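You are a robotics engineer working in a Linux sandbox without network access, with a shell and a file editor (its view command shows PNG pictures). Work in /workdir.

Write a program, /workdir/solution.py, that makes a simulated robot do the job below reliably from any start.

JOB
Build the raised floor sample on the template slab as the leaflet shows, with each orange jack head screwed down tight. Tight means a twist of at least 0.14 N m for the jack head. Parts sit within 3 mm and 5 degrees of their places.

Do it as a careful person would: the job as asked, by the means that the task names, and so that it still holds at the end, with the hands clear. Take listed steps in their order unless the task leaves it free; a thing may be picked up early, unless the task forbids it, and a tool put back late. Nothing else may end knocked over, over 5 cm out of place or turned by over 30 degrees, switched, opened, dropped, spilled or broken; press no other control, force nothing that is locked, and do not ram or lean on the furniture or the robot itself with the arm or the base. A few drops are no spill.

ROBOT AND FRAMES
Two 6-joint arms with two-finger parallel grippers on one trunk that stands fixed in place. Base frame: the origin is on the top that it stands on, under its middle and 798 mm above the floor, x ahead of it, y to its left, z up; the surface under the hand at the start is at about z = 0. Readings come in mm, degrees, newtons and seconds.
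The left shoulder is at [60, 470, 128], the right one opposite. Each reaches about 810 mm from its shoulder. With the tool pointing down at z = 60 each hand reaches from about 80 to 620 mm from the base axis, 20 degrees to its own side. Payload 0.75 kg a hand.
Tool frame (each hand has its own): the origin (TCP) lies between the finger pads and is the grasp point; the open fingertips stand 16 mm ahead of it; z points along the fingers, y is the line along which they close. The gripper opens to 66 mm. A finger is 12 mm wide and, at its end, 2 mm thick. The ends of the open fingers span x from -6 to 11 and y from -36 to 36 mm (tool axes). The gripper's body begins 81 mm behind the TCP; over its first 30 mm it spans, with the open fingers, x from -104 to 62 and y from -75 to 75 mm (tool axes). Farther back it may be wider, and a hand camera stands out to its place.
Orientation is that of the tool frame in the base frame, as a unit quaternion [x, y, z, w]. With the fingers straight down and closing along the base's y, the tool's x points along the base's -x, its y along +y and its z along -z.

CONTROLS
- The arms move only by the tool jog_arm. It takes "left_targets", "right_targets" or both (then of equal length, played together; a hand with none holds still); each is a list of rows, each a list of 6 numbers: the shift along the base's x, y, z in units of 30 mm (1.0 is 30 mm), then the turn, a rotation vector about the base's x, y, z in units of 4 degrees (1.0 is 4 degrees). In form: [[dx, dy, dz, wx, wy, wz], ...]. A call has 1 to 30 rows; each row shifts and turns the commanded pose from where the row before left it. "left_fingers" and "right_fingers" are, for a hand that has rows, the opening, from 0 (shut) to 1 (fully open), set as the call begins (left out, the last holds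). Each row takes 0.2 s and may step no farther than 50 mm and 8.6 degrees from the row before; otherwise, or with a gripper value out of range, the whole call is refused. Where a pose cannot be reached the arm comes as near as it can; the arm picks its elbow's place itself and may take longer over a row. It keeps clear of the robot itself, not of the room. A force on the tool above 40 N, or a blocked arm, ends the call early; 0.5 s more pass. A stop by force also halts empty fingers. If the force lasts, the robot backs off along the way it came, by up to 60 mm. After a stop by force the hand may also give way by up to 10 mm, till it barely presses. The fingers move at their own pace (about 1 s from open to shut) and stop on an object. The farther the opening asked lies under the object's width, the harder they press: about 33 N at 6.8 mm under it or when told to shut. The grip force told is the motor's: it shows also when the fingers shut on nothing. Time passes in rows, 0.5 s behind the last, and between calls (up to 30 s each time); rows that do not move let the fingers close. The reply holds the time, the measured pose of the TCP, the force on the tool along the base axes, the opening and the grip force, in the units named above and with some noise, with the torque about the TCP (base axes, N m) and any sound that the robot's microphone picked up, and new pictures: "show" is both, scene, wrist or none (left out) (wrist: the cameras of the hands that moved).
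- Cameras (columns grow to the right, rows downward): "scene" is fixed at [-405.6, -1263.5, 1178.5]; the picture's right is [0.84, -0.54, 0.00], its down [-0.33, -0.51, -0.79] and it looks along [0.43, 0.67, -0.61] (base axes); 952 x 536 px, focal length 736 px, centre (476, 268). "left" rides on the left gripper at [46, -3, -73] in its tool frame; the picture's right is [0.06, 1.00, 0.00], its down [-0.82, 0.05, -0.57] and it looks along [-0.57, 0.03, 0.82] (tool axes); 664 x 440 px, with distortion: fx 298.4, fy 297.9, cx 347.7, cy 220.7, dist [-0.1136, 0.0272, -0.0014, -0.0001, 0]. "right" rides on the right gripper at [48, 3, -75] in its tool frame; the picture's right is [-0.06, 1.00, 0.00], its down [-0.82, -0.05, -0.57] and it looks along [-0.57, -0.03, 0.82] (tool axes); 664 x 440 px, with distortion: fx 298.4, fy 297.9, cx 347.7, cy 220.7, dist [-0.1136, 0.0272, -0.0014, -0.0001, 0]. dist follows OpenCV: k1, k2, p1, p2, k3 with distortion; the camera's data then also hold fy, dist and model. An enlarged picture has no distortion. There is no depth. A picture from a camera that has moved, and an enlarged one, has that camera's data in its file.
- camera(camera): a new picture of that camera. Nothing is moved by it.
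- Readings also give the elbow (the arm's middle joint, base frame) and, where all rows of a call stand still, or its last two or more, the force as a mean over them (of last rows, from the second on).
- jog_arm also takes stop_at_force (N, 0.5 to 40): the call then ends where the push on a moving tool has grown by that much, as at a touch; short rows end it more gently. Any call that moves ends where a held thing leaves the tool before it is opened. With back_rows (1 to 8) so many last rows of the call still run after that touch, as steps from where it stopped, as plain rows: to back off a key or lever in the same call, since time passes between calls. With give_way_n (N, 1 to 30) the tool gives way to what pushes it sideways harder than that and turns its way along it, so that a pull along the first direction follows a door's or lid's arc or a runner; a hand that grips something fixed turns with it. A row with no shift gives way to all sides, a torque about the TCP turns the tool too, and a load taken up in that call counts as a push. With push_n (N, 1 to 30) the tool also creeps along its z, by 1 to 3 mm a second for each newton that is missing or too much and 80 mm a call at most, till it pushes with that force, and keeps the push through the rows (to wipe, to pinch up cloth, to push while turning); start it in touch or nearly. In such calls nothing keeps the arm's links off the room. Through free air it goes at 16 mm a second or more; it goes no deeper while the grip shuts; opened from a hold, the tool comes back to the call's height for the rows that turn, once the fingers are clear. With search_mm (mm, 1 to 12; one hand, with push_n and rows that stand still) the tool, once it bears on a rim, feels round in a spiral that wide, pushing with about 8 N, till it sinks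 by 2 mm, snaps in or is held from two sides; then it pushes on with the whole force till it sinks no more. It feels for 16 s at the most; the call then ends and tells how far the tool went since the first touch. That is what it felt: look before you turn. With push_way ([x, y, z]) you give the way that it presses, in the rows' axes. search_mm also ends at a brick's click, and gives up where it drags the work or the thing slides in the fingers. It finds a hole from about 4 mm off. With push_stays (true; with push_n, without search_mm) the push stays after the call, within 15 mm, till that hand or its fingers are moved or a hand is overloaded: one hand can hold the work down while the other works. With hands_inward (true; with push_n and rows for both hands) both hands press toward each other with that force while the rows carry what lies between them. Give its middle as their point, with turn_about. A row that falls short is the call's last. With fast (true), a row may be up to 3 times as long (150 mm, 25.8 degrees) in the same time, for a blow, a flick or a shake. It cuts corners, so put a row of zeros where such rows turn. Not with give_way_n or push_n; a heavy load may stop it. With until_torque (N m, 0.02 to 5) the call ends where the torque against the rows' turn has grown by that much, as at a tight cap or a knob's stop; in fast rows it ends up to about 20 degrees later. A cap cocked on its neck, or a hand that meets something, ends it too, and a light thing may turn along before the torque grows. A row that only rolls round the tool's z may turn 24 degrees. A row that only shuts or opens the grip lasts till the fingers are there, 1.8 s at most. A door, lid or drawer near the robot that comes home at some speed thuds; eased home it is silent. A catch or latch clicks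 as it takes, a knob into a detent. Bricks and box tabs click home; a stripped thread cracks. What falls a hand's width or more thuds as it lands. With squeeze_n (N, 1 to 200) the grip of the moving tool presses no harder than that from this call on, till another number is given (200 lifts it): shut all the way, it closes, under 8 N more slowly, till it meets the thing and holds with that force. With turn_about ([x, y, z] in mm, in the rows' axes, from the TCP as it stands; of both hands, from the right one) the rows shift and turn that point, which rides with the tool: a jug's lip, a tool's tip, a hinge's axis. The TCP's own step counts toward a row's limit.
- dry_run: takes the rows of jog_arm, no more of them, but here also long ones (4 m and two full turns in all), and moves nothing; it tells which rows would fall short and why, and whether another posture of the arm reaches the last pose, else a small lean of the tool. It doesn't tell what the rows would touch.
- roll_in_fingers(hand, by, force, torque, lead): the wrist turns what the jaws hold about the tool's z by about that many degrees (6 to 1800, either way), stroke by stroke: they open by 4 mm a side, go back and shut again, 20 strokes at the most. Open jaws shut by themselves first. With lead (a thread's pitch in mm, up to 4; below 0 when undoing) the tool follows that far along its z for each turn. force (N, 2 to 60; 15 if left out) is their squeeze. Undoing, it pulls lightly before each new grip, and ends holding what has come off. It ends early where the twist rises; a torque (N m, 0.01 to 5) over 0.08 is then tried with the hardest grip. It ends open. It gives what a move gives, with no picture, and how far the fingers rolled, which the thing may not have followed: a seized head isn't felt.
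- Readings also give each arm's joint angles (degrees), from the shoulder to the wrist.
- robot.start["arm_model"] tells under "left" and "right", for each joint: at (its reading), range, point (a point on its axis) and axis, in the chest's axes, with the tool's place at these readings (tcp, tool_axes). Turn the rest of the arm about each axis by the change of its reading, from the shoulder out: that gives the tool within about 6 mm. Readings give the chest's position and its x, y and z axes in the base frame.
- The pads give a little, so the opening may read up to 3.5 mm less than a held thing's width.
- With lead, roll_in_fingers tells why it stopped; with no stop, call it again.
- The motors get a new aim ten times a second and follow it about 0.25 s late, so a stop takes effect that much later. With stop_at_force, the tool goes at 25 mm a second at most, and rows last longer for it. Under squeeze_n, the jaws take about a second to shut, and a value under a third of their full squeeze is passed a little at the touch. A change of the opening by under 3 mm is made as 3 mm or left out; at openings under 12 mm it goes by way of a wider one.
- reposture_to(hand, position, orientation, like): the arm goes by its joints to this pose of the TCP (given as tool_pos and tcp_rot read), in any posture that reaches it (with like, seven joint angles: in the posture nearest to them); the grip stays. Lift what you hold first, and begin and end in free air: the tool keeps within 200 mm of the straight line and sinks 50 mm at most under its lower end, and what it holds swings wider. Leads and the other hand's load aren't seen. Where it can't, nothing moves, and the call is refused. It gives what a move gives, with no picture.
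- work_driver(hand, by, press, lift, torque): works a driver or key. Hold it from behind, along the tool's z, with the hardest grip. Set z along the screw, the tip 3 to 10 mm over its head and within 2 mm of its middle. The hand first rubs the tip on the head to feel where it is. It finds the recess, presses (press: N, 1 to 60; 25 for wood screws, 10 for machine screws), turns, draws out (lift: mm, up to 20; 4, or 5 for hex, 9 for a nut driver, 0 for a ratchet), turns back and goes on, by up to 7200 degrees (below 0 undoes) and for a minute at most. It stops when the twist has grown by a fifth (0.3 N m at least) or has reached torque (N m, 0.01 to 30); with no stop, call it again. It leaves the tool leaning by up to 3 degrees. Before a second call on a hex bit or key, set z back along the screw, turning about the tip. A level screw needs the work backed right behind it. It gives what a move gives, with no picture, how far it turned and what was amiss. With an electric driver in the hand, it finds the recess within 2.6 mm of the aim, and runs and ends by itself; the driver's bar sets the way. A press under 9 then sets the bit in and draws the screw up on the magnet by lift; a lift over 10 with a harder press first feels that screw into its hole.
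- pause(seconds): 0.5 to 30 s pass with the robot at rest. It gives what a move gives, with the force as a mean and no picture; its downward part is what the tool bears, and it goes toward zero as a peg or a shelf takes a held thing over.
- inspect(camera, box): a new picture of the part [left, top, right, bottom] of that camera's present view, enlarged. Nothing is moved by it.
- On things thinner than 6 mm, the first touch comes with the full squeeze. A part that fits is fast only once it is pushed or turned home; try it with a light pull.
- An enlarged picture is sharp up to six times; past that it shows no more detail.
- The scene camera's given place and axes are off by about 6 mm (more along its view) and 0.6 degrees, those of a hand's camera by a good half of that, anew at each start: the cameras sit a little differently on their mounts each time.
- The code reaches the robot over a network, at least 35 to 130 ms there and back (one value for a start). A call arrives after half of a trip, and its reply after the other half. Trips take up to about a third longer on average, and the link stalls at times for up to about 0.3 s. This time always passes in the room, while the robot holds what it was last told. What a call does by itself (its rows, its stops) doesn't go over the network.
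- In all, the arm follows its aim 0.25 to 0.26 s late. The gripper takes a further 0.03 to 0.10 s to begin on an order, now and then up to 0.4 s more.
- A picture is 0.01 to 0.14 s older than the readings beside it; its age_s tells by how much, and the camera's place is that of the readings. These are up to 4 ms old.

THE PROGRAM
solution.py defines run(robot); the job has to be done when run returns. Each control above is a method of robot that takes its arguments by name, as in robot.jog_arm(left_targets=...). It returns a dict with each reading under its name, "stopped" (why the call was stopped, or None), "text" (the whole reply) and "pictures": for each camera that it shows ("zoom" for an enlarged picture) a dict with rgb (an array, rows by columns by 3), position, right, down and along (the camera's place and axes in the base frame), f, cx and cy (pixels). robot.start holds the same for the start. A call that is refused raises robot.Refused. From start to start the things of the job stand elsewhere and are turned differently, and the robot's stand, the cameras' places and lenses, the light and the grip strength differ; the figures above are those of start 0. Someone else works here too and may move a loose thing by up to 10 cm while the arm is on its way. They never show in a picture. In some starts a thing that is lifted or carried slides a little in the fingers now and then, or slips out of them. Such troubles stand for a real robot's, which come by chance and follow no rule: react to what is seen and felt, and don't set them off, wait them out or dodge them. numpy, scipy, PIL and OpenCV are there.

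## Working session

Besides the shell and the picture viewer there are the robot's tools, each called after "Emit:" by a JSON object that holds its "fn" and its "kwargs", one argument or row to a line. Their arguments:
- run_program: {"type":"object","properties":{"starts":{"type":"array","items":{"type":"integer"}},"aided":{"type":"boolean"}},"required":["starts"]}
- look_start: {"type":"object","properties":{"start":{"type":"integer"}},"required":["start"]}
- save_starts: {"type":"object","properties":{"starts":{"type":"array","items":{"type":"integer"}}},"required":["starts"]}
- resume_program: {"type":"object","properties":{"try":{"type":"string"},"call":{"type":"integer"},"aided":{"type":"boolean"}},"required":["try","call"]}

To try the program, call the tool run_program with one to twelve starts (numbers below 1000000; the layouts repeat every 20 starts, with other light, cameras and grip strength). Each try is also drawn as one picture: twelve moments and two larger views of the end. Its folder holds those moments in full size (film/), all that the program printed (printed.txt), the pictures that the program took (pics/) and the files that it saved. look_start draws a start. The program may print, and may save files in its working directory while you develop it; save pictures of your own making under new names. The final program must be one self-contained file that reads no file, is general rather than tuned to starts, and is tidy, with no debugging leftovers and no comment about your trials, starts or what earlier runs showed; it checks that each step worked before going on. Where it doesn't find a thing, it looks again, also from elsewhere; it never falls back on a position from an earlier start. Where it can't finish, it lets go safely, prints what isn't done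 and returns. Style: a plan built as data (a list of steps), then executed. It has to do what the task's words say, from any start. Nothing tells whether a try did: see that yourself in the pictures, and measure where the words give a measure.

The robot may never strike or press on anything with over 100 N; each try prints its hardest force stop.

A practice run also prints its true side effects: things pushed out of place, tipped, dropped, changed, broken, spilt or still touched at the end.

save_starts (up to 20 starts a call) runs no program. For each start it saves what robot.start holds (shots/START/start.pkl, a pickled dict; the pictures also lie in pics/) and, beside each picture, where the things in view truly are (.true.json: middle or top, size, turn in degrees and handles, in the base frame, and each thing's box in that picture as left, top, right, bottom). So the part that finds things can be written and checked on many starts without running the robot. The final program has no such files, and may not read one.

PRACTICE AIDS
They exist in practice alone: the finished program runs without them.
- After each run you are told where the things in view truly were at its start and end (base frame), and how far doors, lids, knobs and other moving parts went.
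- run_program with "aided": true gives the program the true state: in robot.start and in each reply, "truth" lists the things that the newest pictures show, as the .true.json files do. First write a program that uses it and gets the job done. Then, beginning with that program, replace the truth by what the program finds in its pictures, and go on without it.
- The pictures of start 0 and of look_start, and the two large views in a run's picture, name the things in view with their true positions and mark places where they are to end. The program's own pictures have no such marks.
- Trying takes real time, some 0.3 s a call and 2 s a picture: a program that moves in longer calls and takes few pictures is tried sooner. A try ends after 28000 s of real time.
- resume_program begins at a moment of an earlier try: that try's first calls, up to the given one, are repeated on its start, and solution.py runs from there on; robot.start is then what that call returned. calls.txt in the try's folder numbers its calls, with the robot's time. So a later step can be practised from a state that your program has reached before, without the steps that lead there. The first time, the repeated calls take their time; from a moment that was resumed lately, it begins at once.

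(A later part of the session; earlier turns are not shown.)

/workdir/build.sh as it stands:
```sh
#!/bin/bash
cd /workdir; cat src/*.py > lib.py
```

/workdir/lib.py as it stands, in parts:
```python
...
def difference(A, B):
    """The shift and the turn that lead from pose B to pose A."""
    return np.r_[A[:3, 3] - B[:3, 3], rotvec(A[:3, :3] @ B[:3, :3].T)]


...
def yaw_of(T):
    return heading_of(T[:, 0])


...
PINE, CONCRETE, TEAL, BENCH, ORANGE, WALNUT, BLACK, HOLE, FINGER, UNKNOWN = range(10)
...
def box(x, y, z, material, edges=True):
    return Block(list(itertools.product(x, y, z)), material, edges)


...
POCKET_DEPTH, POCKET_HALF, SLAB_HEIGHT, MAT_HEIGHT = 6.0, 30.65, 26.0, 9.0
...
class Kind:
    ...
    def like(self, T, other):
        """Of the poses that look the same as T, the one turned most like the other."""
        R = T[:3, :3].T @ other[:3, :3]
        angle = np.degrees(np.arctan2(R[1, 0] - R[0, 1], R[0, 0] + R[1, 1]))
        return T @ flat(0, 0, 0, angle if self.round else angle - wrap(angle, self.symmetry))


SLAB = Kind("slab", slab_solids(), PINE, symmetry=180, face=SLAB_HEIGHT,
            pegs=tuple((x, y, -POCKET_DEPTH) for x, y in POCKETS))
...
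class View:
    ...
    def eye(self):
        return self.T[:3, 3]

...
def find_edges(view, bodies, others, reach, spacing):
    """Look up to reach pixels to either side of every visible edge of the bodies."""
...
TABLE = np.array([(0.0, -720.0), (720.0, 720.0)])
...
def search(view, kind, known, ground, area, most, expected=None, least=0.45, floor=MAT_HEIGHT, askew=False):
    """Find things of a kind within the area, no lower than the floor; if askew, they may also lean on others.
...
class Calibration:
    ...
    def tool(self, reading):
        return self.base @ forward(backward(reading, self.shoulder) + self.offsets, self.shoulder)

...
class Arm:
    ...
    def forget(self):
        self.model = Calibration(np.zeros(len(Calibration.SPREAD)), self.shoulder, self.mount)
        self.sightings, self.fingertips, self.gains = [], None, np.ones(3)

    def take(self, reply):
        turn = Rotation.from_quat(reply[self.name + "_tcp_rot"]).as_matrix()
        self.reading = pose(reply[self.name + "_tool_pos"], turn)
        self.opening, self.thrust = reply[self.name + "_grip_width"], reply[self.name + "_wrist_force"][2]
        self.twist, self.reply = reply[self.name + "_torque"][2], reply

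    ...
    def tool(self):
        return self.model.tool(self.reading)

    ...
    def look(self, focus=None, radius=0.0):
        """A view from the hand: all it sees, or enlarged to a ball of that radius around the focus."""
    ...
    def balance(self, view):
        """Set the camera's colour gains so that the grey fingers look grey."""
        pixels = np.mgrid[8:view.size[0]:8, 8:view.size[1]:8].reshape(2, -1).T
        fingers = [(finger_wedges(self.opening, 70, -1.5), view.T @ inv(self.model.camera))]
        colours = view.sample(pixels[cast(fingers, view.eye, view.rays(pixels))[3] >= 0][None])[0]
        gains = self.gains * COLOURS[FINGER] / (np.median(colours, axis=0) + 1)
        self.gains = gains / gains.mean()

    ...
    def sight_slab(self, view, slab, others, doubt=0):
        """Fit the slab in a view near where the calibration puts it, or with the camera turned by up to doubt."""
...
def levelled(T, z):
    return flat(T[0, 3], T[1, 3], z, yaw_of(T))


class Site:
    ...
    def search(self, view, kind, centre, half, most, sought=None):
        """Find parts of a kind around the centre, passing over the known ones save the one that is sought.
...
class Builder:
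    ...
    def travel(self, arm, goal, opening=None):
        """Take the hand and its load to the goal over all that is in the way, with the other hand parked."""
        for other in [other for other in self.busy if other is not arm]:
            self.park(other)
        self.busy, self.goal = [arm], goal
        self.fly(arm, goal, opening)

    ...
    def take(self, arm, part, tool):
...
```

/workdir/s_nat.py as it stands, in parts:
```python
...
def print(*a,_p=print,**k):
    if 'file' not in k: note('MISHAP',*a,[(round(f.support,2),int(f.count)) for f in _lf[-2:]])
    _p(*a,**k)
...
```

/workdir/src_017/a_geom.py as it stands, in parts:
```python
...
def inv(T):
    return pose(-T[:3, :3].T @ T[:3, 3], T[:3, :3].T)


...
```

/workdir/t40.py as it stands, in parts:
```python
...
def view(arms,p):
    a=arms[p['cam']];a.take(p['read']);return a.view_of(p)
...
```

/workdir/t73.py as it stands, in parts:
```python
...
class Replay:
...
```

```bash
cd /workdir && sed -n 980,1350p lib.py
```

```text
@dataclass(eq=False)
class Part:
    kind: Kind
    T: np.ndarray
    sight: tuple = (0, 0, 0)    # the line along which it was last seen
    place: tuple = None         # where on the slab it sits, once it does
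    way: "Way" = None           # how it got there
    tries: int = 0              # how often a hand has gone for it since it was last held

    def seen(self, T, view):
        self.T = self.kind.like(T, self.T)
        self.sight = self.middle - view.eye

    @property
    def body(self):
        return self.kind.solids, self.T

    @property
    def middle(self):
        return apply(self.T, self.kind.middle)

    @property
    def toppled(self):
        return abs(self.T[2, 1]) > self.T[2, 2] if self.kind.long else tilt_of(self.T) > 25

    @property
    def width(self):
        """Between the fingers, as it lies."""
        return self.kind.solids[0].corners[:, 2].max() if self.kind.long and self.toppled else self.kind.width


def levelled(T, z):
    return flat(T[0, 3], T[1, 3], z, yaw_of(T))


class Site:
    """The slab, what is built on it and the parts that still lie about."""

    def __init__(self, slab):
        self.slab, self.parts = Part(SLAB, slab, place=(0, 0, 0)), []
        self.ground, self.leaflet = (GROUND, slab), (LEAFLET, slab)
        self.failures = []      # poses of a hand at which the present step has failed
        self.phantoms = []      # points at which a part was sought in vain
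        self.chance = np.random.default_rng(0)

    def loose(self, kind):
        return [part for part in self.parts if part.kind is kind and part.place is None]

    def strays(self, kind):
        """The loose parts that lie on the slab."""
        return [part for part in self.loose(kind) if (abs(apply(inv(self.slab.T), part.middle)[:2]) < (110, 145)).all()]

    def built(self):
        return [self.slab] + [part for part in self.parts if part.place is not None]

    def at(self, kind, place):
        return next((part for part in self.parts if part.kind is kind and part.place == place), None)

    def strike_off(self, part):
        self.parts.remove(part)
        self.phantoms.append(part.middle)

    def bodies(self, *without):
        return [self.ground, self.leaflet] + [part.body for part in [self.slab] + self.parts if part not in without]

    def seat(self, kind, place):
        """The pose for a part at a place: as drawn, but drawn toward where the pegs below it were seen."""
        below = LAYERS[:LAYERS.index(kind)]
        height = sum(layer.pegs[0][2] for layer in below) - (THREAD_LENGTH if HEAD in below else 0)
        T = self.slab.T @ flat(place[0], place[1], height, place[2])
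        pegs = np.vstack([apply(part.T, part.kind.pegs) for part in self.built() if part.kind is below[-1]])
        sockets = apply(T, kind.sockets)
        pegs = pegs[np.linalg.norm(pegs[None] - sockets[:, None], axis=2).argmin(1)]
        shift = np.clip(pegs - sockets, -2, 2) * (0.6, 0.6, 0.3)
        span, skew = sockets[-1] - sockets[0], shift[-1] - shift[0]
        spin = np.degrees(np.cross(span, skew)[2] / max(span @ span, 1))
        return nudged(T, np.r_[shift.mean(0), 0, 0, spin])

    def fallen(self, part, spread=0.0, count=1):
        """Poses in which a part may lie that has fallen straight down, give or take the spread; the lowest first."""
        relief, kind, poses = Relief(self.bodies(part)), part.kind, []
        tumbles = itertools.cycle([(0, 0, 0), *kind.tumbles[:1]])
        for (x, y, spin), tumble in zip(self.chance.normal(0, spread, (count, 3)), tumbles):
            yaw = yaw_of(part.T) + 0.7 * spin + 180 * self.chance.integers(2)
            T = shifted(kind.resting(tumble, yaw), part.middle * (1, 1, 0) + (x, y, 0))
            poses.append(raised(T, relief.under(apply(T, kind.bulk)).max()))
        return sorted(poses, key=lambda T: apply(T, kind.middle)[2])

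    def locate(self, view, part):
        """Follow the slab, which may have slid; returns the correction that the view's pose needs near the part."""
        built = self.built()
        marks = [other for other in built if other is not part]

        def fitted(start, spread, reach):
            bodies = [(mark.kind.solids, start @ mark.T) for mark in marks]
            found = fit([view], bodies, self.bodies(*marks), spread, part.middle, reach, 5)
            return found.M @ start, found.support * min(found.count / 25, 1)

        wide = [12, 12, 2, 0.3, 0.3, 4], 22
        M, support = fitted(np.eye(4), [2, 2, 1, 0.3, 0.3, 0.4], 5)
        if support < 0.6:
            M, support = likeliest([(M, support + 0.03), fitted(np.eye(4), *wide)])
        if support < 0.45:
            starts = (flat(x, y, 0) for x, y in itertools.product(range(-90, 91, 30), repeat=2))
            M, support = likeliest(fitted(start, *wide) for start in starts)
            if support < 0.63:
                raise Mishap("the slab isn't seen where it was")
        slide = levelled(M @ self.slab.T, self.slab.T[2, 3]) @ inv(self.slab.T)
        for other in built:
            other.T = slide @ other.T
        return slide @ inv(M)

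    def search(self, view, kind, centre, half, most, sought=None):
        """Find parts of a kind around the centre, passing over the known ones save the one that is sought.

        After a failure they may lie anyhow, also on top of what is built.
        """
        area = np.clip([centre[:2] - half, centre[:2] + half], *TABLE)
        others = [part for part in [self.slab] + self.parts if part is not sought]
        known = [part for part in others if part.place is None or part.kind.material == kind.material]
        ground = [self.ground] + [part.body for part in others if part not in known]
        masked, twins = [self.leaflet] + [part.body for part in known], [part for part in others if part.kind is kind]
        finds = search(view, kind, masked, ground, area, most, sought and sought.T, askew=bool(self.failures))
        area, relief = np.clip(area, *(self.slab.middle[:2] + BUILDING_AREA)), Relief(self.bodies(sought), 5.0)
        top = min(max(part.middle[2] for part in self.built()) + 30, view.eye[2] - 70)
        for floor in FLOORS:
            if self.failures and floor < top and np.ptp(area, axis=0).min() > 20:
                finds += [find for find in search(view, kind, masked, ground, area, 3, None, 0.3, floor, askew=True)
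                          if relief.clearance(apply(find.T, kind.bulk)) < 8]
        return [find for find in finds
                if all(norm(np.cross(twin.middle - view.eye, unit(find.middle - view.eye))) > 0.6 * kind.width
                       for twin in twins)]

    def pin_down(self, views, part, guesses):
        """The pose that suits all the views best, and its support: the guesses are fitted, shaken and fitted again."""
        kind, others, chance = part.kind, self.bodies(part), self.chance
        boxes = [(inv(T), solid.corners.min(0), solid.corners.max(0)) for solids, T in others for solid in solids]

        def fitted(T):
            T, support = refit(views, kind, T, others, 15, 8, 10, 14, 0.27 * kind.radius * len(views))
            core = apply(T, kind.core)
            buried = np.any([((low < p) & (p < high)).all(1) for B, low, high in boxes for p in [apply(B, core)]], 0)
            return T, support - buried.mean() - 0.03 * (tilt_of(T) > 30) - self.doubt(core[-1])

        def shaken(T):
            shift, turn = chance.normal(size=(2, 3)) * chance.choice([0.3, 1], (2, 1))
            pivot = apply(T, kind.middle + (chance.choice(kind.corners) - kind.middle) * chance.random())
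            return motion(np.r_[T[:3, :3] @ (shift * (8 + 35 * kind.long, 8, 8)), 22 * turn], pivot) @ T

        fits = [fitted(T) for T in guesses]
        for keep in (8, 6, 4, 3, 2, 2, 1, 1):
            best = []
            for T, support in sorted(fits, key=lambda pair: -pair[1]):
                if len(best) < keep and all(norm(difference(kind.like(T, B), B)) > 10 for B, _ in best):
                    best.append((T, support))
            fits = best + [fitted(shaken(T)) for T, _ in best for _ in range(24 // keep)]
        return likeliest(fits)

    def doubt(self, point):
        return 0.08 * sum(norm(phantom - point) < 30 for phantom in self.phantoms)

    def credit(self, find, *without):
        """How far a find is to be believed; a thing that has fallen on one of its own colour shows only its edges."""
        heights = Relief([part.body for part in self.parts if part not in without]).under(apply(find.T, find.kind.core))
        score = max(find.score, find.support - 0.15) if self.failures else find.score
        return score - ((heights > find.middle[2] - 4).mean() > 0.25) - self.doubt(find.middle)


# ---------------------------------------------------------------- choosing how to hold things

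HOVER, HEADROOM, GAP, NARROW_GAP = 55.0, 25.0, 7.5, 3.8
CLUTTER_HEIGHT, CLEAR_WIDTH, SHOULDER_RADIUS = 58.0, 470.0, 115.0


# Points on the gripper's body, its camera and the wrist, in the tool frame.
HAND_BODY = np.vstack([lattice((-104, 62), (-75, 75), (z, z)) for z in (-81, -111)]
                      + [lattice((x, x), (-24, 24), (z, z)) for x, z in ((63, -61), (76, -80))]
                      + [lattice((-45, 45), (-45, 45), (-200, -200))])


def finger_points(opening):
    wedges = [wedge.corners.reshape(2, 4, 3) for wedge in finger_wedges(opening, 80, taper=0.5)]
    return np.vstack([tip + s * (root - tip) for tip, root in wedges for s in np.linspace(0, 1, 15) ** 1.5])


def grips(kind):
    """The poses of the tool on an upright part, each with what its offset from the middle costs."""
    return [(pose((along, 0, kind.hold + up), about_y(-lean) @ DOWN) @ pose(-np.array(kind.pad)),
             (along / 15) ** 2 + up / 2)
            for along, up in kind.offsets for lean in np.linspace(-kind.lean, kind.lean, 13)
            if lean >= 0 or not along]


def blindness(T, sight):
    """What it costs that the hand's camera doesn't look along this line."""
    return (1 + unit(T[:2, 0]) @ unit(np.array(sight[:2]))) * min(norm(sight[:2]) / 60, 1.5)


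class Judge:
    """Tells what a pose of a hand costs in lean, reach, nearness to things and failures; inf if it can't be taken."""

    def __init__(self, site, kind, *without):
        self.relief, self.bare = (Relief(site.bodies(*without), margin) for margin in (3.0, 0.0))
        self.slab, self.failures = site.slab.T, np.reshape(site.failures, (-1, 4, 4))
        self.openings = [min(kind.width + 2 * gap, FULL_OPENING) for gap in (GAP, NARROW_GAP)]
        self.fingers = [finger_points(opening) for opening in self.openings]

    def room(self, T):
        """The opening that suits a pose, narrow between near things, and what the nearness costs the fingers."""
        clearance = self.relief.clearance(apply(T, self.fingers[0]))
        if clearance > -4:
            return self.openings[0], max(3 - clearance, 0)
        return self.openings[1], 12 if self.bare.clearance(apply(T, self.fingers[1])) > -4 else np.inf

    def __call__(self, arm, T, rise):
        lean = 180 - tilt_of(T)
        if lean > 52:
            return np.inf
        leeway = arm.leeway(T)
        leeway = min(leeway, arm.leeway(raised(T, rise))) if leeway > 0 else leeway
        if leeway <= 0:
            return np.inf
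        points = apply(T, HAND_BODY)
        beside = np.abs(apply(inv(self.slab), points)[:, 1]) > CLEAR_WIDTH
        body = (points[:, 2] - np.maximum(self.relief.under(points), beside * CLUTTER_HEIGHT)).min()
        shoulder = np.linalg.norm((points - arm.shoulder)[:, :2], axis=1).min() - SHOULDER_RADIUS
        if body < 3 or shoulder < -25:
            return np.inf
        failures = (np.linalg.norm((self.failures - T)[:, :2] / (0.4, 0.4, 0.3, 30), axis=(1, 2)) < 1).sum()
        return ((lean / 15) ** 2 + 40 * T[2, 1] ** 2 + 0.3 * max(15 - leeway, 0) + self.room(T)[1]
                + 0.3 * max(18 - body, 0) + 0.6 * max(-shoulder, 0) + 6 * failures + abs(arm.model.joints(T)[5]) / 300)

    def outlook(self, T):
        """What it costs that the camera looks away from the slab."""
        return blindness(T, self.slab[:3, 3] - T[:3, 3])


@dataclass
class Way:
    """How a part gets to its seat: which arm takes it, by which grip, and the tool's pose at both ends."""
    cost: float
    part: Part = None
    arm: "Arm" = None
    grip: np.ndarray = None
    pick: np.ndarray = None
    put: np.ndarray = None


def cheapest(options):
    return min(options, key=lambda option: option[0])


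def picks(site, arms, part, at=None):
    """For each arm and grip, the cost and the pose of the best way to take the part, or to take it at that pose."""
    if at is None:
        at = flat(*part.middle[:2], MAT_HEIGHT + 30) if part.toppled else part.T
    judge = Judge(site, part.kind, part)
    tools = [[at @ turn @ grip for turn in part.kind.turns] for grip, _ in grips(part.kind)]
    return [cheapest((judge(arm, tool, HOVER - 15) + 0.4 * blindness(tool, part.sight), tool) for tool in ways)
            for arm in arms for ways in tools]


def puts(site, arms, kind, seat, *without):
    """For each arm and grip, the cost and the pose of the best way to hold a part in the seat."""
    judge = Judge(site, kind, *without, *[part for part in site.built() if part.kind is kind is BOARD])
    return [cheapest((judge(arm, tool, kind.depth + 15) + judge.outlook(tool) + cost, tool)
                     for tool in (seat @ turn @ grip for turn in kind.turns))
            for arm in arms for grip, cost in grips(kind)]


def best_way(part, arms, takings, puttings):
    choices = [(arm, grip) for arm in arms for grip, _ in grips(part.kind)]
    return min((Way(taking[0] + putting[0], part, arm, grip, taking[1], putting[1])
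                for (arm, grip), taking, putting in zip(choices, takings, puttings)), key=lambda way: way.cost)


def allot(site, arms, kind, places):
    """Share the loose parts out among the places that are still open; returns the way to the first place."""
    parts = site.strays(kind) or site.loose(kind)
    takings = [picks(site, arms, part) for part in parts]
    puttings = [puts(site, arms, kind, site.seat(kind, place), *parts) for place in places[:len(parts)]]
    ways = [[best_way(part, arms, taking, putting) for part, taking in zip(parts, takings)] for putting in puttings]
    costs = [[min(way.cost, 200 if row is ways[0] else 100) for way in row] for row in ways]
    return ways[0][linear_sum_assignment(costs)[1][0]]


def righting(site, arms, part):
    """The way to take a toppled part so that the hand can stand it up; a slantwise grip at least turns it."""
    kind, leans = part.kind, range(-45, 46, 5)
    if kind.long:
        tools = [(part.T @ pose(kind.solids[0].centre, rot((roll, 0, 0))) @ turn @ pointing((along, 0, 8), 0, lean),
                  abs(along) / 4) for roll in (-90, 90) for turn in kind.turns for lean in leans
                 for along in (0, -56, 56, -76, 76)]
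    else:
        tools = [(tool, 200 * (tool[:3, 1] @ part.T[:3, 2]) ** 2) for turn in range(0, 360, 30) for lean in leans
                 for tool in [pointing(apply(part.T, (0, 0, kind.hold)), heading_of(part.T[:3, 2]) + turn, lean)]]
    judge = Judge(site, kind, part)
    return min((Way(judge(arm, tool, HOVER - 15) + ((180 - tilt_of(grip)) / 15) ** 2 + cost, part, arm, grip, tool)
                for arm in arms for tool, cost in tools for grip in [inv(part.T) @ tool]), key=lambda way: way.cost)


def freeing(site, part, tool):
    """The tool's pose, a little to the side and turned, from which a part can be lifted past what overhangs it."""
    relief, points = Relief(site.bodies(part), 10.0), apply(part.T, part.kind.bulk)
    moves = [(motion(np.r_[tool[:2, 1] * shift, 3, 0, 0, spin], tool[:3, 3]), abs(shift) + abs(spin))
             for shift in range(-16, 17, 4) for spin in range(-16, 17, 4)]
    return cheapest(((relief.under(apply(M, points)) > part.middle[2] + 12).sum() + cost / 8, M @ tool)
                    for M, cost in moves)[1]


def shifting(site, arms, part):
    """The way to take an upright part only to put it down elsewhere."""
    takings = picks(site, arms, part)
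    return best_way(part, arms, takings, [(0, None)] * len(takings))


def setting_down(site, arm, part, held, onward):
    """The tool's pose for putting a held part on a free piece of the mat, as upright as it can be.

    onward tells what it costs to bring the part from there to its place.
    """
    kind, grip = part.kind, inv(held)
    judge, relief = Judge(site, kind, part), Relief(site.bodies(part), 22.0)
    spots = [site.ground[1] @ flat(x, y, -SLAB_HEIGHT, yaw) for x in range(-90, 201, 30)
             for y in range(-380, 381, 30) for yaw in range(0, 360, 45)]
    spots = [T for T in spots if np.abs(relief.under(apply(T, kind.bulk)) - MAT_HEIGHT).max() < 1]
    lean, hinge = 180 - tilt_of(grip), unit(np.cross(UP, grip[:3, 2]))
    ways = [(kind.resting(hinge * left) @ grip, left) for left in {max(lean - most, 0) for most in (30, 38, 45, 50)}]

    def cost_of(tool, left):
        """A part that is left leaning falls over, and has to be taken again with the hand leaning the other way."""
        cost = judge(arm, tool, 30) + (left / 20) ** 2 + norm(difference(tool, arm.tool)) / 150
        if left > kind.steady and cost < np.inf:
            cost += 16 + min(judge(arm, pose(tool[:3, 3], about_z(180) @ tool[:3, :3]), 30), 30)
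        return cost

    options = [(*cheapest((cost_of(T @ way, left), T @ way) for way, left in ways), T) for T in spots]
    best = (np.inf, None)
    for cost, tool, T in sorted(options, key=lambda option: option[0]):
        if cost < best[0] - 2:
            best = cheapest([best, (cost + min(onward(T), 60), tool)])
    return best


def reaching(site, arms, part, point, most_lean):
    """The arm, the first one by choice, and the pose that bring a tool to a point on a part as upright as can be."""
    judge = Judge(site, part.kind, part, *site.built())
    cost, arm, tool = cheapest(
        (judge(arm, tool, 0) + 4 * (lean / most_lean) ** 2 + 0.3 * judge.outlook(tool) + arms.index(arm), arm, tool)
        for arm in arms for lean in np.linspace(0, most_lean, 5) for yaw in range(0, 360, 30)
        for tool in [pointing(point, yaw, lean)])
    if cost == np.inf:
        raise Mishap(f"no hand reaches the {part.kind.name}")
    return arm, tool


def winding(site, arms, part):
    """The arm, its first pose and the angle of the strokes for a jack head; at far reach they are short and lean."""
    judge, point = Judge(site, part.kind, part, *site.built()), apply(part.T, (0, 0, part.kind.hold))
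    for (lean, sweep), arm in itertools.product(((0, 300), (3, 120), (6, 120), (10, 100)), arms):
        heading = heading_of(point - arm.shoulder)
        tools = [pointing(point, heading + turn, lean) for turn in np.linspace(sweep / 2, -sweep / 2, 7)]
        if all(judge(arm, tool, 20) < np.inf and arm.leeway(tool) > 6 for tool in tools):
            return arm, tools[0], sweep
    raise Mishap(f"no hand can turn the {part.kind.name}")


# ---------------------------------------------------------------- the job
```

```bash
cd /workdir && sed -n 1350,1820p lib.py
```

```text
# Poses of a hand as x, y (from the slab, y toward its own side), z, yaw (toward the other side) and lean.
OVERVIEWS = [(0, 300, 330, 90, 0), (-50, 200, 330, 60, 0), (70, 250, 300, 110, 10)]
GAUGING = [(-15, 130, 150, 90, 8), (-15, 130, 150, 15, 8), (-15, 130, 150, 150, 8), (-75, 170, 210, 50, 0),
           (-115, 130, 120, 40, 20), (55, 150, 130, 110, 10)]
SURVEYS = ([(115, 280, 290, 0, 0), (-45, 330, 320, 0, 0), (45, 560, 330, 90, 0), (45, 410, 330, 90, 0)],
           [(0, 250, 330, 90, 0), (-70, 80, 300, 10, 0), (-110, 250, 300, 0, -10), (130, 450, 300, 0, 10),
            (120, 480, 300, 140, 0), (45, 660, 330, 90, 0), (-150, 200, 300, 160, 0)])
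LOOKOUTS = [(0, 35), (45, 60), (-40, 130)]    # yaw from the line of the arm, and distance from the part that is sought
PARKING, AHEAD = (230, 430, 300, 20, 0), pose((350, 0, 0))

ATTEMPTS, TIME_LIMIT = 9, 6000


@dataclass
class Step:
    action: str
    kind: Kind = SLAB
    place: tuple = None

    def __str__(self):
        return f"{self.action} {self.kind.name}" + (f" at {self.place[:2]}" if self.place else "")


PLAN = ([Step("gauge")]
        + [Step("set", FOOT, (x, y, 0)) for y in (95, -95) for x in (60, -60)]
        + [Step(action, HEAD, (x, y, 0)) for y in (-95, 95) for x in (60, -60) for action in ("set", "screw")]
        + [Step("set", BATTEN, (x, 0, 90)) for x in (60, -60)]
        + [Step("set", BOARD, (0, y, 0)) for y in (28.5, -28.5)]
        + [Step("check", BOARD, (0, 28.5, 0))])


def open_places(site, kind):
    return [step.place for step in PLAN if step.action == "set" and step.kind is kind and not site.at(kind, step.place)]


def stance(arm, spot, origin=np.eye(4)):
    x, y, z, yaw, lean = spot
    return arm.within_reach(pointing((origin[0, 3] + x, origin[1, 3] + arm.side * y, z), -arm.side * yaw, lean))


def stepped_back(tool, kind):
    """The pose from which the camera sees the near end of a long part, too."""
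    return shifted(tool, unit(tool[:3, 0] * (1, 1, 0)) * 80 * kind.long)


@dataclass
class Hold:
    """A part in a hand, with its pose in the tool frame and the opening at which the fingers met it."""
    arm: Arm
    part: Part
    T: np.ndarray
    width: float

    def follow(self):
        self.part.T = self.arm.tool @ self.T


class Builder:
    def __init__(self, robot):
        self.arms, self.mishaps = [Arm(robot, "right"), Arm(robot, "left")], (Mishap, robot.Refused)
        self.site, self.hold, self.goal = None, None, None
        self.busy, self.surveys = list(self.arms), list(SURVEYS)
        self.overviews = {arm: itertools.cycle(OVERVIEWS) for arm in self.arms}

    @property
    def time(self):
        return max(arm.reply["time_s"] for arm in self.arms)

    @property
    def busy_first(self):
        return sorted(self.arms, key=lambda arm: arm not in self.busy)

    # ---- getting about

    def travel(self, arm, goal, opening=None):
        """Take the hand and its load to the goal over all that is in the way, with the other hand parked."""
        for other in [other for other in self.busy if other is not arm]:
            self.park(other)
        self.busy, self.goal = [arm], goal
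        self.fly(arm, goal, opening)

    def park(self, arm):
        self.fly(arm, stance(arm, PARKING), FULL_OPENING)

    def fly(self, arm, goal, opening):
        start, top = arm.tool, 140.0
        load = self.hold if self.hold and self.hold.arm is arm else None
        if self.site:
            points = [HAND_BODY, finger_points(arm.opening)] + ([apply(load.T, load.part.kind.bulk)] if load else [])
            relief, points = Relief(self.site.bodies(load and load.part), 15.0), np.vstack(points)
            relief.heights = np.maximum(relief.heights, CLUTTER_HEIGHT - 10)
            way = [start] + [arm.model.tool(reading) for reading in arm.readings(arm.reading, goal, 15)]
            top = max(T[2, 3] + HEADROOM - relief.clearance(apply(T, points)) for T in way)
        poses = []
        if norm(difference(goal, start) * (1, 1, 0, 2, 2, 2)) > 25:
            rise, fall = top + 10 - start[2, 3], top - goal[2, 3]
            poses += [raised(start, height) for height in (30, rise) if 0 < height <= rise]
            poses += [raised(goal, max(fall, 15))]
        arm.move(*map(arm.within_reach, poses + [goal]), pace=35 if load else 45, rest=1, opening=opening)

    # ---- finding things

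    def find_slab(self, arm, known):
        """Sight the slab from a hand whose errors aren't known yet; returns its pose, a known one by choice."""
        mat = [([box(*TABLE.T, (0, MAT_HEIGHT), TEAL, False)], np.eye(4))]
        for spot in itertools.islice(self.overviews[arm], len(OVERVIEWS)):
            self.travel(arm, stance(arm, spot, *known or [AHEAD]), FULL_OPENING)
            arm.balance(arm.look())
            view = arm.look()
            finds = search(view, SLAB, [], mat, np.array([(200.0, -320.0), (520.0, 320.0)]), 3, least=0.3)
            guesses = known + [levelled(SLAB.like(find.T, np.eye(4)), MAT_HEIGHT + SLAB_HEIGHT) for find in finds]
            sightings = [(arm.sight_slab(view, slab, mat, 6), slab) for slab in guesses]
            sighting, slab = max(sightings, key=lambda pair: pair[0].support, default=(None, None))
            if sighting and sighting.support > 0.55:
                arm.sightings.append(sighting)
                return known[0] if known else slab
        raise Mishap("the slab isn't found")

    def gauge(self, _step):
        """Calibrate both arms on the slab, which also fixes where the slab is."""
        self.site, known = None, []
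        for arm in self.arms:
            arm.forget()
            slab, closeups = self.find_slab(arm, known), []
            for index, spot in enumerate(GAUGING):
                slab = self.adjust(arm, slab)
                self.travel(arm, stance(arm, spot, slab))
                closeups.append(arm.look(apply(arm.tool, FINGERTIP), 34))
                arm.sightings.append(arm.sight_slab(arm.look(), slab, [(GROUND, slab)], 6 if index < 2 else 3))
            arm.sight_fingers(closeups)
            for _ in range(4):
                slab = self.adjust(arm, slab)
                arm.sightings = [arm.sight_slab(sighting.view, slab, [(GROUND, slab)]) for sighting in arm.sightings]
            if arm.calibrate(slab) < 4:
                raise Mishap(f"the {arm.name} camera didn't see the slab well enough")
            known = [slab]
        self.site = Site(known[0])

    def adjust(self, arm, slab):
        """Calibrate an arm; the first arm's base says where the slab is."""
        arm.calibrate(slab)
        if arm is self.arms[0]:
            slab = levelled(inv(arm.model.base) @ slab, slab[2, 3])
            arm.calibrate(slab)
        return slab

    def survey(self, spots):
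        """Look over the table with both hands and list the parts that are still missing."""
        site, finds = self.site, []

        def missing(kind):
            return len(site.loose(kind)) < len(open_places(site, kind))

        for arm in self.busy_first:
            for spot in spots:
                self.calm(self.travel, arm, stance(arm, spot, site.slab.T), FULL_OPENING)
                view = arm.look()
                finds += [(find, view.eye) for kind in filter(missing, LAYERS[1:])
                          for find in site.search(view, kind, view.eye + 60 * view.T[:3, 2], 380, 4)]
        for find, eye in sorted(finds, key=lambda pair: -site.credit(pair[0])):
            if (missing(find.kind) and site.credit(find) > 0.55
                    and all(norm((find.middle - arm.shoulder)[:2]) > SHOULDER_RADIUS for arm in self.arms)):
                site.parts.append(Part(find.kind, find.T, find.middle - eye))

    def spot(self, arm, part):
        """Look for a part from close by; tells whether it is seen."""
        view = arm.look()

        def way_to(find):
            return norm(find.middle - part.middle)

        floor = Relief([self.site.ground])
        finds = [find for find in self.site.search(view, part.kind, part.middle, 130, 3, part)
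                 if floor.clearance(apply(find.T, find.kind.corners)) > -14
                 and find.support > (0.45 if find.score > 0.5 or self.site.failures and way_to(find) < 6 else 0.65)]
        if finds:
            part.seen(max(finds, key=lambda find: find.score + find.support - way_to(find) / 1000).T, view)
        return bool(finds)

    def refind(self, arm, part):
        """Look for a part from higher up and from several sides; one that isn't seen is struck off the list."""
        site, views, finds = self.site, [], []
        for turn, back in LOOKOUTS:
            yaw = heading_of(part.middle - arm.shoulder) - arm.side * turn
            position = np.r_[part.middle[:2], 270] - about_z(yaw) @ (back, 0, 0)
            self.travel(arm, arm.within_reach(pointing(position, yaw)), FULL_OPENING)
            views.append(arm.look())
            finds += site.search(views[-1], part.kind, part.middle, 230, 3, part)
            for find in sorted(finds, key=lambda find: -find.score):
                if site.credit(find, part) > 0.72:
                    return part.seen(find.T, views[-1])
        guesses = [find.T for find in finds] + site.fallen(part, 45, 20) + site.fallen(part, 40, 600)[:40]
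        T, support = site.pin_down(views, part, guesses)
        if support < 0.45:
            site.strike_off(part)
            raise Mishap(f"a {part.kind.name} isn't where it was")
        part.seen(T, views[0])

    # ---- setting parts

    def choose(self, kind, place):
        """The way to bring a part to the place, or else to lay one so that it can be brought."""
        site = self.site
        places = [place] + [other for other in open_places(site, kind) if other != place]
        while len(site.loose(kind)) < len(places) and self.surveys:
            self.survey(self.surveys.pop(0))
        if len(site.loose(kind)) >= len(places):
            self.surveys = list(SURVEYS)
        if not site.loose(kind):
            site.phantoms.clear()
            site.parts.append(Part(kind, site.slab.T @ flat(0, 0, 0, site.chance.uniform(0, 180))))
            self.refind(self.busy_first[-1], site.parts[-1])
        way = allot(site, self.arms, kind, places)
        if way.part.toppled:
            way = righting(site, self.arms, way.part)
        elif way.cost == np.inf:
            way = shifting(site, self.arms, way.part)
        way.part.tries += 1
        if way.part.tries > 5:
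            site.strike_off(way.part)
            raise Mishap(f"a {kind.name} can't be taken")
        if way.cost == np.inf:
            self.refind(min(self.arms, key=lambda arm: norm(arm.shoulder - way.part.middle)), way.part)
            raise Mishap(f"no hand can take the {kind.name}")
        return way

    def fetch(self, kind, place):
        """Take a part for the place, looking at it from close by first."""
        for _ in range(9):
            way = self.choose(kind, place)
            arm, part = way.arm, way.part
            before = way.pick @ inv(way.grip)
            self.travel(arm, raised(way.pick, HOVER), Judge(self.site, kind, part).room(way.pick)[0])
            if not self.spot(arm, part):
                self.site.failures.append(way.pick)
                self.refind(arm, part)
                continue
            now = kind.like(part.T, before)
            if norm(difference(now, before)) < 12:
                self.take(arm, part, now @ way.grip)
                if way.put is not None:
                    return way
                self.set_down()
        raise Mishap(f"the {kind.name} doesn't stay in one place")

    def seize(self, arm, part, tool):
        arm.descend(tool)
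        arm.grip(0)
        if abs(arm.opening - part.width) > 4:
            raise Mishap(f"the fingers missed the {part.kind.name}")

    def take(self, arm, part, tool):
        self.seize(arm, part, tool)
        T = inv(arm.tool) @ part.T
        T[1, 3] -= apply(T, part.kind.solids[0].centre if part.kind.long else (0, 0, part.kind.hold))[1]
        self.hold, part.tries = Hold(arm, part, T, arm.opening), 0
        if part.kind is BATTEN and part in self.site.strays(BATTEN):
            arm.move(freeing(self.site, part, arm.command), pace=5)
        arm.rise(36)
        if part.kind.long:
            self.examine(arm.look())

    def examine(self, view):
        """See how the part lies in the fingers, where it may have slid or swung; tells whether it is seen."""
        hold, kind = self.hold, self.hold.part.kind
        hold.follow()
        tool, others = hold.arm.tool, self.site.bodies(hold.part)
        T, support = refit([view], kind, hold.part.T, others, 2, 3, 3, 5)
        if support < 0.62:
            guesses = [tool @ pose((0, 0, slide), about_y(swing)) @ hold.T for slide in (0, 8) for swing in (-9, 0, 9)]
            fits = [refit([view], kind, guess, others, 4, 6, 3, 10) for guess in guesses]
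            T, support = likeliest([(T, support + 0.02)] + fits)
        if support > 0.44:
            hold.T, hold.part.T = inv(tool) @ T, T
        return support > 0.44

    def insert(self, way, place):
        """Bring the held part into its seat, measuring part and seat in one picture before each try."""
        arm, hold, kind = way.arm, self.hold, way.part.kind
        turned = way.put @ inv(way.grip)
        hold.T = kind.like(hold.T, inv(way.grip))
        for over_middle, probe in ((False, 0), (True, 0), (False, 1.2), (False, -1.2)):
            aside = (self.site.slab.T[:3, 3] - turned[:3, 3]) * (1, 1, 0) * (over_middle or kind.long)
            self.travel(arm, stepped_back(shifted(turned, aside + UP * (kind.depth + 28)) @ inv(hold.T), kind))
            view = arm.look()
            if not self.examine(view):
                raise Mishap(f"the {kind.name} has shifted in the fingers")
            correction = self.site.locate(view, hold.part)
            tool = inv(correction) @ kind.like(self.site.seat(kind, place), turned) @ inv(hold.T) @ pose((probe, 0, 0))
            left = arm.lower(tool, kind.depth, kind.push, max(kind.sockets[-1][0], 30))
            if left < kind.drop and (left < 3 or not self.examine(arm.look()) or tilt_of(hold.part.T) < 2.5):
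                return
            arm.rise(kind.depth + 36)
        raise Mishap(f"the {kind.name} doesn't go into its seat")

    def release(self):
        arm, part = self.hold.arm, self.hold.part
        self.hold.follow()
        self.hold = None
        arm.move(raised(arm.command, 4))
        arm.grip(part.kind.width + part.kind.slack)
        arm.rise(HOVER)

    def measure(self, arm, part, *guesses):
        """Find a part on the slab from where the hand is, starting from these poses; tells whether it is seen."""
        before, view = self.site.slab.T, arm.look()
        view.T = self.site.locate(view, part) @ view.T
        slide, others = self.site.slab.T @ inv(before), self.site.bodies(part)
        T, support = likeliest(refit([view], part.kind, slide @ T, others, 3, 2, 2, 6) for T in guesses)
        if support > 0.45:
            part.T = part.kind.like(T, part.T)
        return support > 0.45

    def press(self, part):
        """Push a part that sticks on its pegs down with the shut fingers, toward its higher end."""
        kind = part.kind
        along = kind.sockets[-1][0] * np.clip(np.degrees(part.T[2, 0]) / 2, -0.7, 0.7)
        top = apply(part.T, (along, 0, kind.solids[0].corners[:, 2].max()))
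        arm, tool = reaching(self.site, self.busy_first, part, top + UP * FINGERTIP[2], 35)
        tool = pose(top, tool[:3, :3]) @ pose(-FINGERTIP)
        self.travel(arm, raised(tool, 30), 0)
        arm.grip(0)
        arm.lower(raised(tool, -kind.depth), kind.depth, 12)
        arm.rise(45)

    def settle(self, part, place):
        """See whether a part sits in its place, pressing a long one home if it sticks."""
        kind, arm, part.place = part.kind, part.way.arm, None
        for tries in range(4):
            if kind.long or tries or self.site.failures:
                self.travel(arm, stepped_back(raised(part.way.put, HOVER + 10 * tries), kind), FULL_OPENING)
            seat = kind.like(self.site.seat(kind, place), part.T)
            if not self.measure(arm, part, seat, part.T):
                continue
            miss = difference(part.T, kind.like(self.site.seat(kind, place), part.T))
            if norm(miss[:2]) > 3.5 or abs(miss[5]) > 3.5 or miss[2] < -kind.play - 3:
                return False
            if miss[2] < kind.play and tilt_of(part.T) < (1.5 if kind.long else 4):
                part.place = place
                return True
            if not kind.long or tries == 3:
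                return False
            self.press(part)
        return False

    def set(self, step):
        """Bring a part to its place, unless one has already slipped into it, and see that it sits there."""
        seat = self.site.seat(step.kind, step.place)
        for part in self.site.strays(step.kind):
            near = part.way and norm(difference(step.kind.like(part.T, seat), seat)) < 12
            if near and self.calm(self.settle, part, step.place):
                return
        way = self.fetch(step.kind, step.place)
        way.part.way = way
        self.insert(way, step.place)
        self.release()
        if not self.calm(self.settle, way.part, step.place):
            raise Mishap(f"the {step.kind.name} doesn't sit in its place")

    def check(self, step):
        """See that a part still sits in its place, and set it again if it doesn't."""
        part = self.site.at(step.kind, step.place)
        if not (part and self.calm(self.settle, part, step.place)):
            self.set(step)

    def screw(self, step):
        """Screw a jack head down stroke by stroke till it is tight, and see that it has gone the whole way."""
        if not self.site.at(HEAD, step.place):
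            self.set(step)
        part = self.site.at(HEAD, step.place)
        arm, tool, sweep = winding(self.site, self.busy_first, part)
        _, lookout = reaching(self.site, [arm], part, tool[:3, 3], 10)

        def home():
            return raised(self.site.seat(HEAD, step.place), -THREAD_LENGTH)

        def thread_left():
            for height in (HOVER - 8, HOVER + 15, HOVER + 40):
                self.travel(arm, arm.within_reach(raised(lookout, height)), FULL_OPENING)
                if self.measure(arm, part, *(raised(home(), share * THREAD_LENGTH) for share in (0, 0.5, 1))):
                    return part.T[2, 3] - home()[2, 3]
            part.place = None
            raise Mishap("the jack head isn't seen in its place")

        left, tight = thread_left(), False
        for _ in range(2 + 1300 // sweep):
            grasp = pose(apply(home(), (0, 0, HEAD.hold + max(left, 0) - 2)), tool[:3, :3])
            arm.move(arm.within_reach(raised(grasp, 42)))
            self.seize(arm, part, grasp)
            turned, tight = arm.stroke(sweep)
            arm.grip(FULL_OPENING)
            arm.rise(HOVER)
            left -= turned / 360 * THREAD_PITCH
            if tight or left < -2.5:
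                break
        if thread_left() > 5 or not tight:
            raise Mishap("the jack head isn't down tight")

    # ---- mishaps

    def recover(self):
        """Free the hand that was at work, and find what it had again."""
        arm, hold = self.busy[0], self.hold
        if hold and abs(arm.opening - hold.width) < 5:
            return self.set_down()
        self.hold = None
        if hold:
            hold.follow()
            hold.part.T = self.site.fallen(hold.part)[0]
        if arm.shut:
            arm.grip(arm.opening + 2 * GAP)
        arm.rise(HOVER)
        if hold:
            self.refind(arm, hold.part)

    def set_down(self):
        """Put the held part on the mat."""
        site, arm, part = self.site, self.hold.arm, self.hold.part
        self.hold.follow()
        puttings = puts(site, self.arms, part.kind, site.seat(part.kind, open_places(site, part.kind)[0]), part)
        cost, tool = setting_down(site, arm, part, self.hold.T,
                                  lambda T: best_way(part, self.arms, picks(site, self.arms, part, T), puttings).cost)
        if cost == np.inf:
            tool = raised(arm.tool, -Relief(site.bodies(part)).clearance(apply(part.T, part.kind.corners)))
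        self.travel(arm, raised(tool, 28))
        arm.lower(raised(tool, -6), 6, 3.5)
        self.release()

    def attempt(self, step):
        """Do a step, with a few more tries after mishaps; tells whether it is done."""
        if self.site:
            self.site.failures.clear()
        for tries in range(ATTEMPTS):
            try:
                if tries:
                    self.surveys = list(SURVEYS)
                    self.recover()
                getattr(self, step.action)(step)
                return True
            except self.mishaps as mishap:
                self.heed(mishap)
            if self.time > TIME_LIMIT:
                break
        self.calm(self.recover)
        return False

    def calm(self, action, *arguments):
        """Do an action, and again if it meets a mishap."""
        for _ in range(3):
            try:
                return action(*arguments)
            except self.mishaps as mishap:
                self.heed(mishap)

    def heed(self, mishap):
        print(mishap)
        if self.site:
            self.site.failures.append(self.goal)


def run(robot):
    builder = Builder(robot)
    for index, step in enumerate(PLAN):
        if not builder.attempt(step):
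            print("Not done: " + "; ".join(map(str, PLAN[index:])))
            break
    for arm in builder.busy_first:
        builder.calm(builder.park, arm)
```

```bash
cd /workdir && cat t73.py; grep -n "MISHAP" -B3 -A10 x_*.py harness*.py 2>/dev/null | head -60; cat mk.sh; ls runs/023_start141/pics | head -50
```

```text
import sys;from t40 import *
class Replay:
    class Refused(Exception): pass
    def __init__(s,run):
        s.L,s.P=dv.load('runs/'+run);s.i=0;s.start=pickle.load(open('shots/%s/start.pkl'%run.split('start')[1],'rb'))
    def inspect(s,**k):
        p=s.P[s.i];s.i+=1;return dict(pictures={'zoom':p})
def gauge(run,verbose):
    r=Replay(run);b=Builder(r)
    b.travel=lambda arm,*_: arm.take(r.P[r.i]['read'])
    cal=Arm.calibrate;last={}
    def c(a,slab):
        n=cal(a,slab)
        m=np.array([norm(s.weight@difference(a.model.tool(s.view.reading)@a.model.camera@s.slab,slab)) for s in a.sightings]);last[a.name]=m
        if verbose and a.fingertips is not None: print('  ',a.name,n,m.round(1),np.array([s.support for s in a.sightings]),a.model.values[[1,2,3,4,5,8,9,10,12,13,14]].round(1))
        return n
    Arm.calibrate=c;t=time.time()
    try: b.gauge(None)
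    except Mishap as e: print(e)
    Arm.calibrate=cal
    try: old=pickle.load(open('runs/'+run+'/snaps.pkl','rb'))[1]
    except KeyError: old=None
    for i,a in enumerate(b.arms):
        print(run[-3:],a.name[0],last[a.name].round(1),'min sup %.2f'%min(s.support for s in a.sightings),a.model.values[[1,2,3,4,5,8,9,10,12,13,14]].round(1),'' if not old else 'old %s'%old['arms'][i][0][[1,2,3,4,5]].round(1),'%.0fs'%(time.time()-t),flush=True)
    return b
if __name__=='__main__':
    for r in sys.argv[1:]: gauge(r,len(sys.argv)==2)
#!/bin/sh
# mk.sh [extra.py ...] -> solution.py (program + dev harness)
./build.sh; cat lib.py devtail.py "$@" > solution.py; python3 -c "import ast;ast.parse(open('solution.py').read())"
000_left.json
000_left.png
000_right.json
000_right.png
000_scene.json
000_scene.png
004_zoom.json
004_zoom.png
005_zoom.json
005_zoom.png
008_zoom.json
008_zoom.png
009_zoom.json
009_zoom.png
012_zoom.json
012_zoom.png
013_zoom.json
013_zoom.png
016_zoom.json
016_zoom.png
017_zoom.json
017_zoom.png
019_zoom.json
019_zoom.png
020_zoom.json
020_zoom.png
023_zoom.json
023_zoom.png
024_zoom.json
024_zoom.png
026_zoom.json
026_zoom.png
027_zoom.json
027_zoom.png
031_zoom.json
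031_zoom.png
032_zoom.json
032_zoom.png
035_zoom.json
035_zoom.png
036_zoom.json
036_zoom.png
039_zoom.json
039_zoom.png
040_zoom.json
040_zoom.png
043_zoom.json
043_zoom.png
044_zoom.json
044_zoom.png
```

Emit:
{"fn": "save_starts", "kwargs": {
  "starts": [141]
}}

```text
shots/141: start.pkl, pics/000_scene.true.json, pics/000_right.true.json, pics/000_left.true.json
```

```bash
cd /workdir && grep -n "MISHAP" devtail.py; grep -c "well enough" runs/0{17,18,19,2*}_start*/notes.txt | grep -v ":0"; grep -h "  slab \[" runs/023_start*/notes.txt | cut -c1-150
```

```text
71:    if 'file' not in k: note('MISHAP',*a,[(round(f.support,2),int(f.count)) for f in _lf[-2:]])
runs/017_start69/notes.txt:1
runs/017_start72/notes.txt:9
runs/019_start107/notes.txt:9
runs/023_start141/notes.txt:2
[44 t76 w198]   slab [0.76, 0.73, 0.78, 0.69, 0.78, 0.68, 0.65] [0.77, 0.74, 0.81, 0.81, 0.79, 0.65, 0.71]
[88 t148 w407]   slab [0.59, 0.39, 0.37, 0.38, 0.5, 0.32, 0.36] [0.76, 0.73, 0.81, 0.79, 0.78, 0.64, 0.7]
[44 t78 w216]   slab [0.74, 0.73, 0.77, 0.74, 0.77, 0.67, 0.7] [0.79, 0.73, 0.8, 0.79, 0.82, 0.69, 0.7]
[44 t80 w226]   slab [0.72, 0.72, 0.74, 0.72, 0.76, 0.64, 0.68] [0.75, 0.75, 0.83, 0.8, 0.79, 0.66, 0.73]
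[44 t76 w201]   slab [0.61, 0.71, 0.79, 0.71, 0.75, 0.67, 0.64] [0.76, 0.7, 0.78, 0.77, 0.77, 0.62, 0.68]
[44 t77 w220]   slab [0.69, 0.72, 0.78, 0.74, 0.82, 0.67, 0.67] [0.76, 0.74, 0.81, 0.81, 0.78, 0.64, 0.7]
[44 t78 w216]   slab [0.72, 0.71, 0.76, 0.76, 0.76, 0.68, 0.66] [0.77, 0.72, 0.81, 0.81, 0.8, 0.66, 0.72]
[44 t79 w220]   slab [0.75, 0.72, 0.76, 0.75, 0.76, 0.67, 0.7] [0.75, 0.73, 0.77, 0.8, 0.77, 0.64, 0.71]
[44 t76 w213]   slab [0.76, 0.7, 0.77, 0.72, 0.75, 0.63, 0.65] [0.77, 0.73, 0.81, 0.81, 0.8, 0.67, 0.71]
[44 t76 w190]   slab [0.67, 0.71, 0.76, 0.7, 0.75, 0.61, 0.65] [0.79, 0.76, 0.83, 0.82, 0.81, 0.66, 0.72]
[44 t79 w225]   slab [0.84, 0.72, 0.78, 0.76, 0.77, 0.7, 0.68] [0.76, 0.74, 0.81, 0.78, 0.78, 0.67, 0.7]
[44 t76 w212]   slab [0.73, 0.72, 0.77, 0.74, 0.76, 0.66, 0.68] [0.79, 0.75, 0.79, 0.79, 0.8, 0.65, 0.73]
```

```bash
cd /workdir && sed -n 1,140p devtail.py | grep -n "slab" ; timeout 500 python3 t73.py 023_start141 2>&1 | tail -30
```

```text
37:spy(Arm,'sight_slab',lambda r,a,*_:_ss.append(round(r.support,2)))
39:spy(Builder,'gauge',lambda r,b,*_:[note('  slab',_ss[:7],_ss[-7:])]+[note('cal',a.name,a.model.values,'n',len(a.sightings),'slab',P6(b.site.slab.T)) for a in b.arms])
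58:spy(Site,'locate',lambda r,s,v,p:note('    locate',[(round(f.support,2),int(f.count)) for f in _lf[-2:]],'slab',P6(s.slab.T),'corr',np.r_[apply(r,p.middle)-p.middle,rotvec(r)]),lambda *a:_lf.clear())
62:spy(Builder,'measure',lambda r,b,a,p,*g:note('  measured',r,p.kind.name,P6(inv(b.site.slab.T)@p.T)))
75:                ground=b.site.ground[1],slab=b.site.slab.T,parts=[(LAYERS.index(p.kind),p.T,p.sight,p.place,p.way and (b.arms.index(p.way.arm),p.way.put)) for p in b.site.parts],call=BASE+len(LOG))
78:    b.busy=[b.arms[i] for i in s['busy']];b.site=Site(s['ground']);b.site.slab.T=s['slab'];b.site.parts=[Part(LAYERS[k],T,si,pl,w and Way(0,arm=b.arms[w[0]],put=w[1])) for k,T,si,pl,w in s['parts']]
   right 1 [ 4.7 83.9 71.9 55.3 46.  64.4 77.1] [0.59 0.39 0.37 0.38 0.5  0.32 0.36] [-1.4 -1.  -6.1  7.8 -0.5  3.5  0.1 -0.3 -1.1  1.5 -3.6]
   right 1 [ 4.8 83.7 71.4 55.1 45.8 64.3 77.5] [0.59 0.39 0.37 0.38 0.5  0.32 0.36] [-1.4 -1.  -6.1  7.8 -0.5  3.5  0.1 -0.3 -1.1  1.5 -3.6]
   right 1 [ 2.   3.4  4.9 11.6  8.6  8.3  8.7] [0.57 0.25 0.06 0.32 0.32 0.27 0.23] [-1.2 -0.9 -5.9  7.1 -0.4  3.1  0.1 -0.3 -1.1  1.5 -3.6]
   right 1 [ 2.   3.4  4.8 11.7  8.7  8.3  8.6] [0.57 0.25 0.06 0.32 0.32 0.27 0.23] [-1.2 -0.9 -5.9  7.1 -0.4  3.1  0.1 -0.3 -1.1  1.5 -3.6]
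   right 1 [ 1.8  5.1  5.6 12.   8.9  4.5  8.5] [0.57 0.26 0.1  0.32 0.32 0.28 0.25] [-1.1 -0.8 -5.8  6.8 -0.4  2.9  0.1 -0.3 -1.1  1.5 -3.6]
   right 1 [ 1.8  5.1  5.6 12.   9.   4.4  8.4] [0.57 0.26 0.1  0.32 0.32 0.28 0.25] [-1.1 -0.8 -5.8  6.8 -0.4  2.9  0.1 -0.3 -1.1  1.5 -3.6]
   right 1 [ 1.7  8.1  7.4 11.3  9.2  3.7  8.4] [0.57 0.27 0.11 0.32 0.32 0.29 0.25] [-1.1 -0.8 -5.8  6.5 -0.4  2.8  0.1 -0.3 -1.1  1.5 -3.6]
   right 1 [ 1.7  8.1  7.5 11.3  9.2  3.6  8.3] [0.57 0.27 0.11 0.32 0.32 0.29 0.25] [-1.1 -0.8 -5.8  6.5 -0.4  2.8  0.1 -0.3 -1.1  1.5 -3.6]
   right 1 [ 1.7  8.2  8.  10.9  9.6  3.4  8.7] [0.56 0.27 0.12 0.33 0.33 0.28 0.24] [-1.1 -0.8 -5.9  6.3 -0.4  2.8  0.1 -0.3 -1.1  1.5 -3.6]
the right camera didn't see the slab well enough
141 r [ 1.7  8.2  8.  10.9  9.6  3.4  8.7] min sup 0.12 [-1.1 -0.8 -5.9  6.3 -0.4  2.8  0.1 -0.3 -1.1  1.5 -3.6] old [-0.3  0.1  4.1 -2.   1.5] 11s
Traceback (most recent call last):
  File "/workdir/t73.py", line 27, in <module>
    for r in sys.argv[1:]: gauge(r,len(sys.argv)==2)
                           ~~~~~^^^^^^^^^^^^^^^^^^^^
  File "/workdir/t73.py", line 24, in gauge
    print(run[-3:],a.name[0],last[a.name].round(1),'min sup %.2f'%min(s.support for s in a.sightings),a.model.values[[1,2,3,4,5,8,9,10,12,13,14]].round(1),'' if not old else 'old %s'%old['arms'][i][0][[1,2,3,4,5]].round(1),'%.0fs'%(time.time()-t),flush=True)
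                             ~~~~^^^^^^^^
KeyError: 'left'
```

```bash
cd /workdir && cat > t90.py <<'EOF'
import sys;from t73 import *
run=sys.argv[1]
r=Replay(run);b=Builder(r)
b.travel=lambda arm,*_: arm.take(r.P[r.i]['read'])
arm=b.arms[0]
mat = [([box(*TABLE.T, (0, MAT_HEIGHT), TEAL, False)], np.eye(4))]
ims=[]
for i0 in map(int,sys.argv[2:]):
    r.i=i0;arm.forget()
    b.travel(arm);arm.balance(arm.look());view=arm.look()
    finds = search(view, SLAB, [], mat, np.array([(200.0, -320.0), (520.0, 320.0)]), 3, least=0.3)
    print([(round(f.likeness,2),round(f.support,2),f.T[:3,3].round(),round(yaw_of(f.T))) for f in finds])
    guesses=[levelled(SLAB.like(find.T, np.eye(4)), MAT_HEIGHT + SLAB_HEIGHT) for find in finds]
    for slab in guesses:
        s=arm.sight_slab(view, slab, mat, 6)
        cam=slab@inv(s.slab)
        print(round(s.support,2),difference(cam,arm.model.tool(view.reading)@arm.model.camera).round(1))
        view.T=cam
        im=np.clip(view.image,0,255).astype(np.uint8).copy()
        e=find_edges(view,[(SLAB.solids,slab)],mat,4,3)
        for p in e.start: cv2.circle(im,tuple(int(v) for v in p),1,(255,0,255),-1)
        ims.append(im)
cv2.imwrite('v_a.png',np.hstack(ims[:3])[:,:,::-1])
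EOF
python3 t90.py 023_start141 0 14 28
```

```text
[(0.67, 0.44, array([ 344., -132.,   17.]), -178)]
0.59 [19.1 -7.7 44.5 -9.8  1.9  1.2]
[(0.62, 0.42, array([ 356., -129.,   25.]), 2)]
0.56 [-44.  -13.6 -13.6  -8.1  -6.5  -6.9]
[(0.53, 0.55, array([351., -63.,  39.]), 1)]
0.71 [  4.3 -37.6   3.5   4.7   0.1  -1.7]
```

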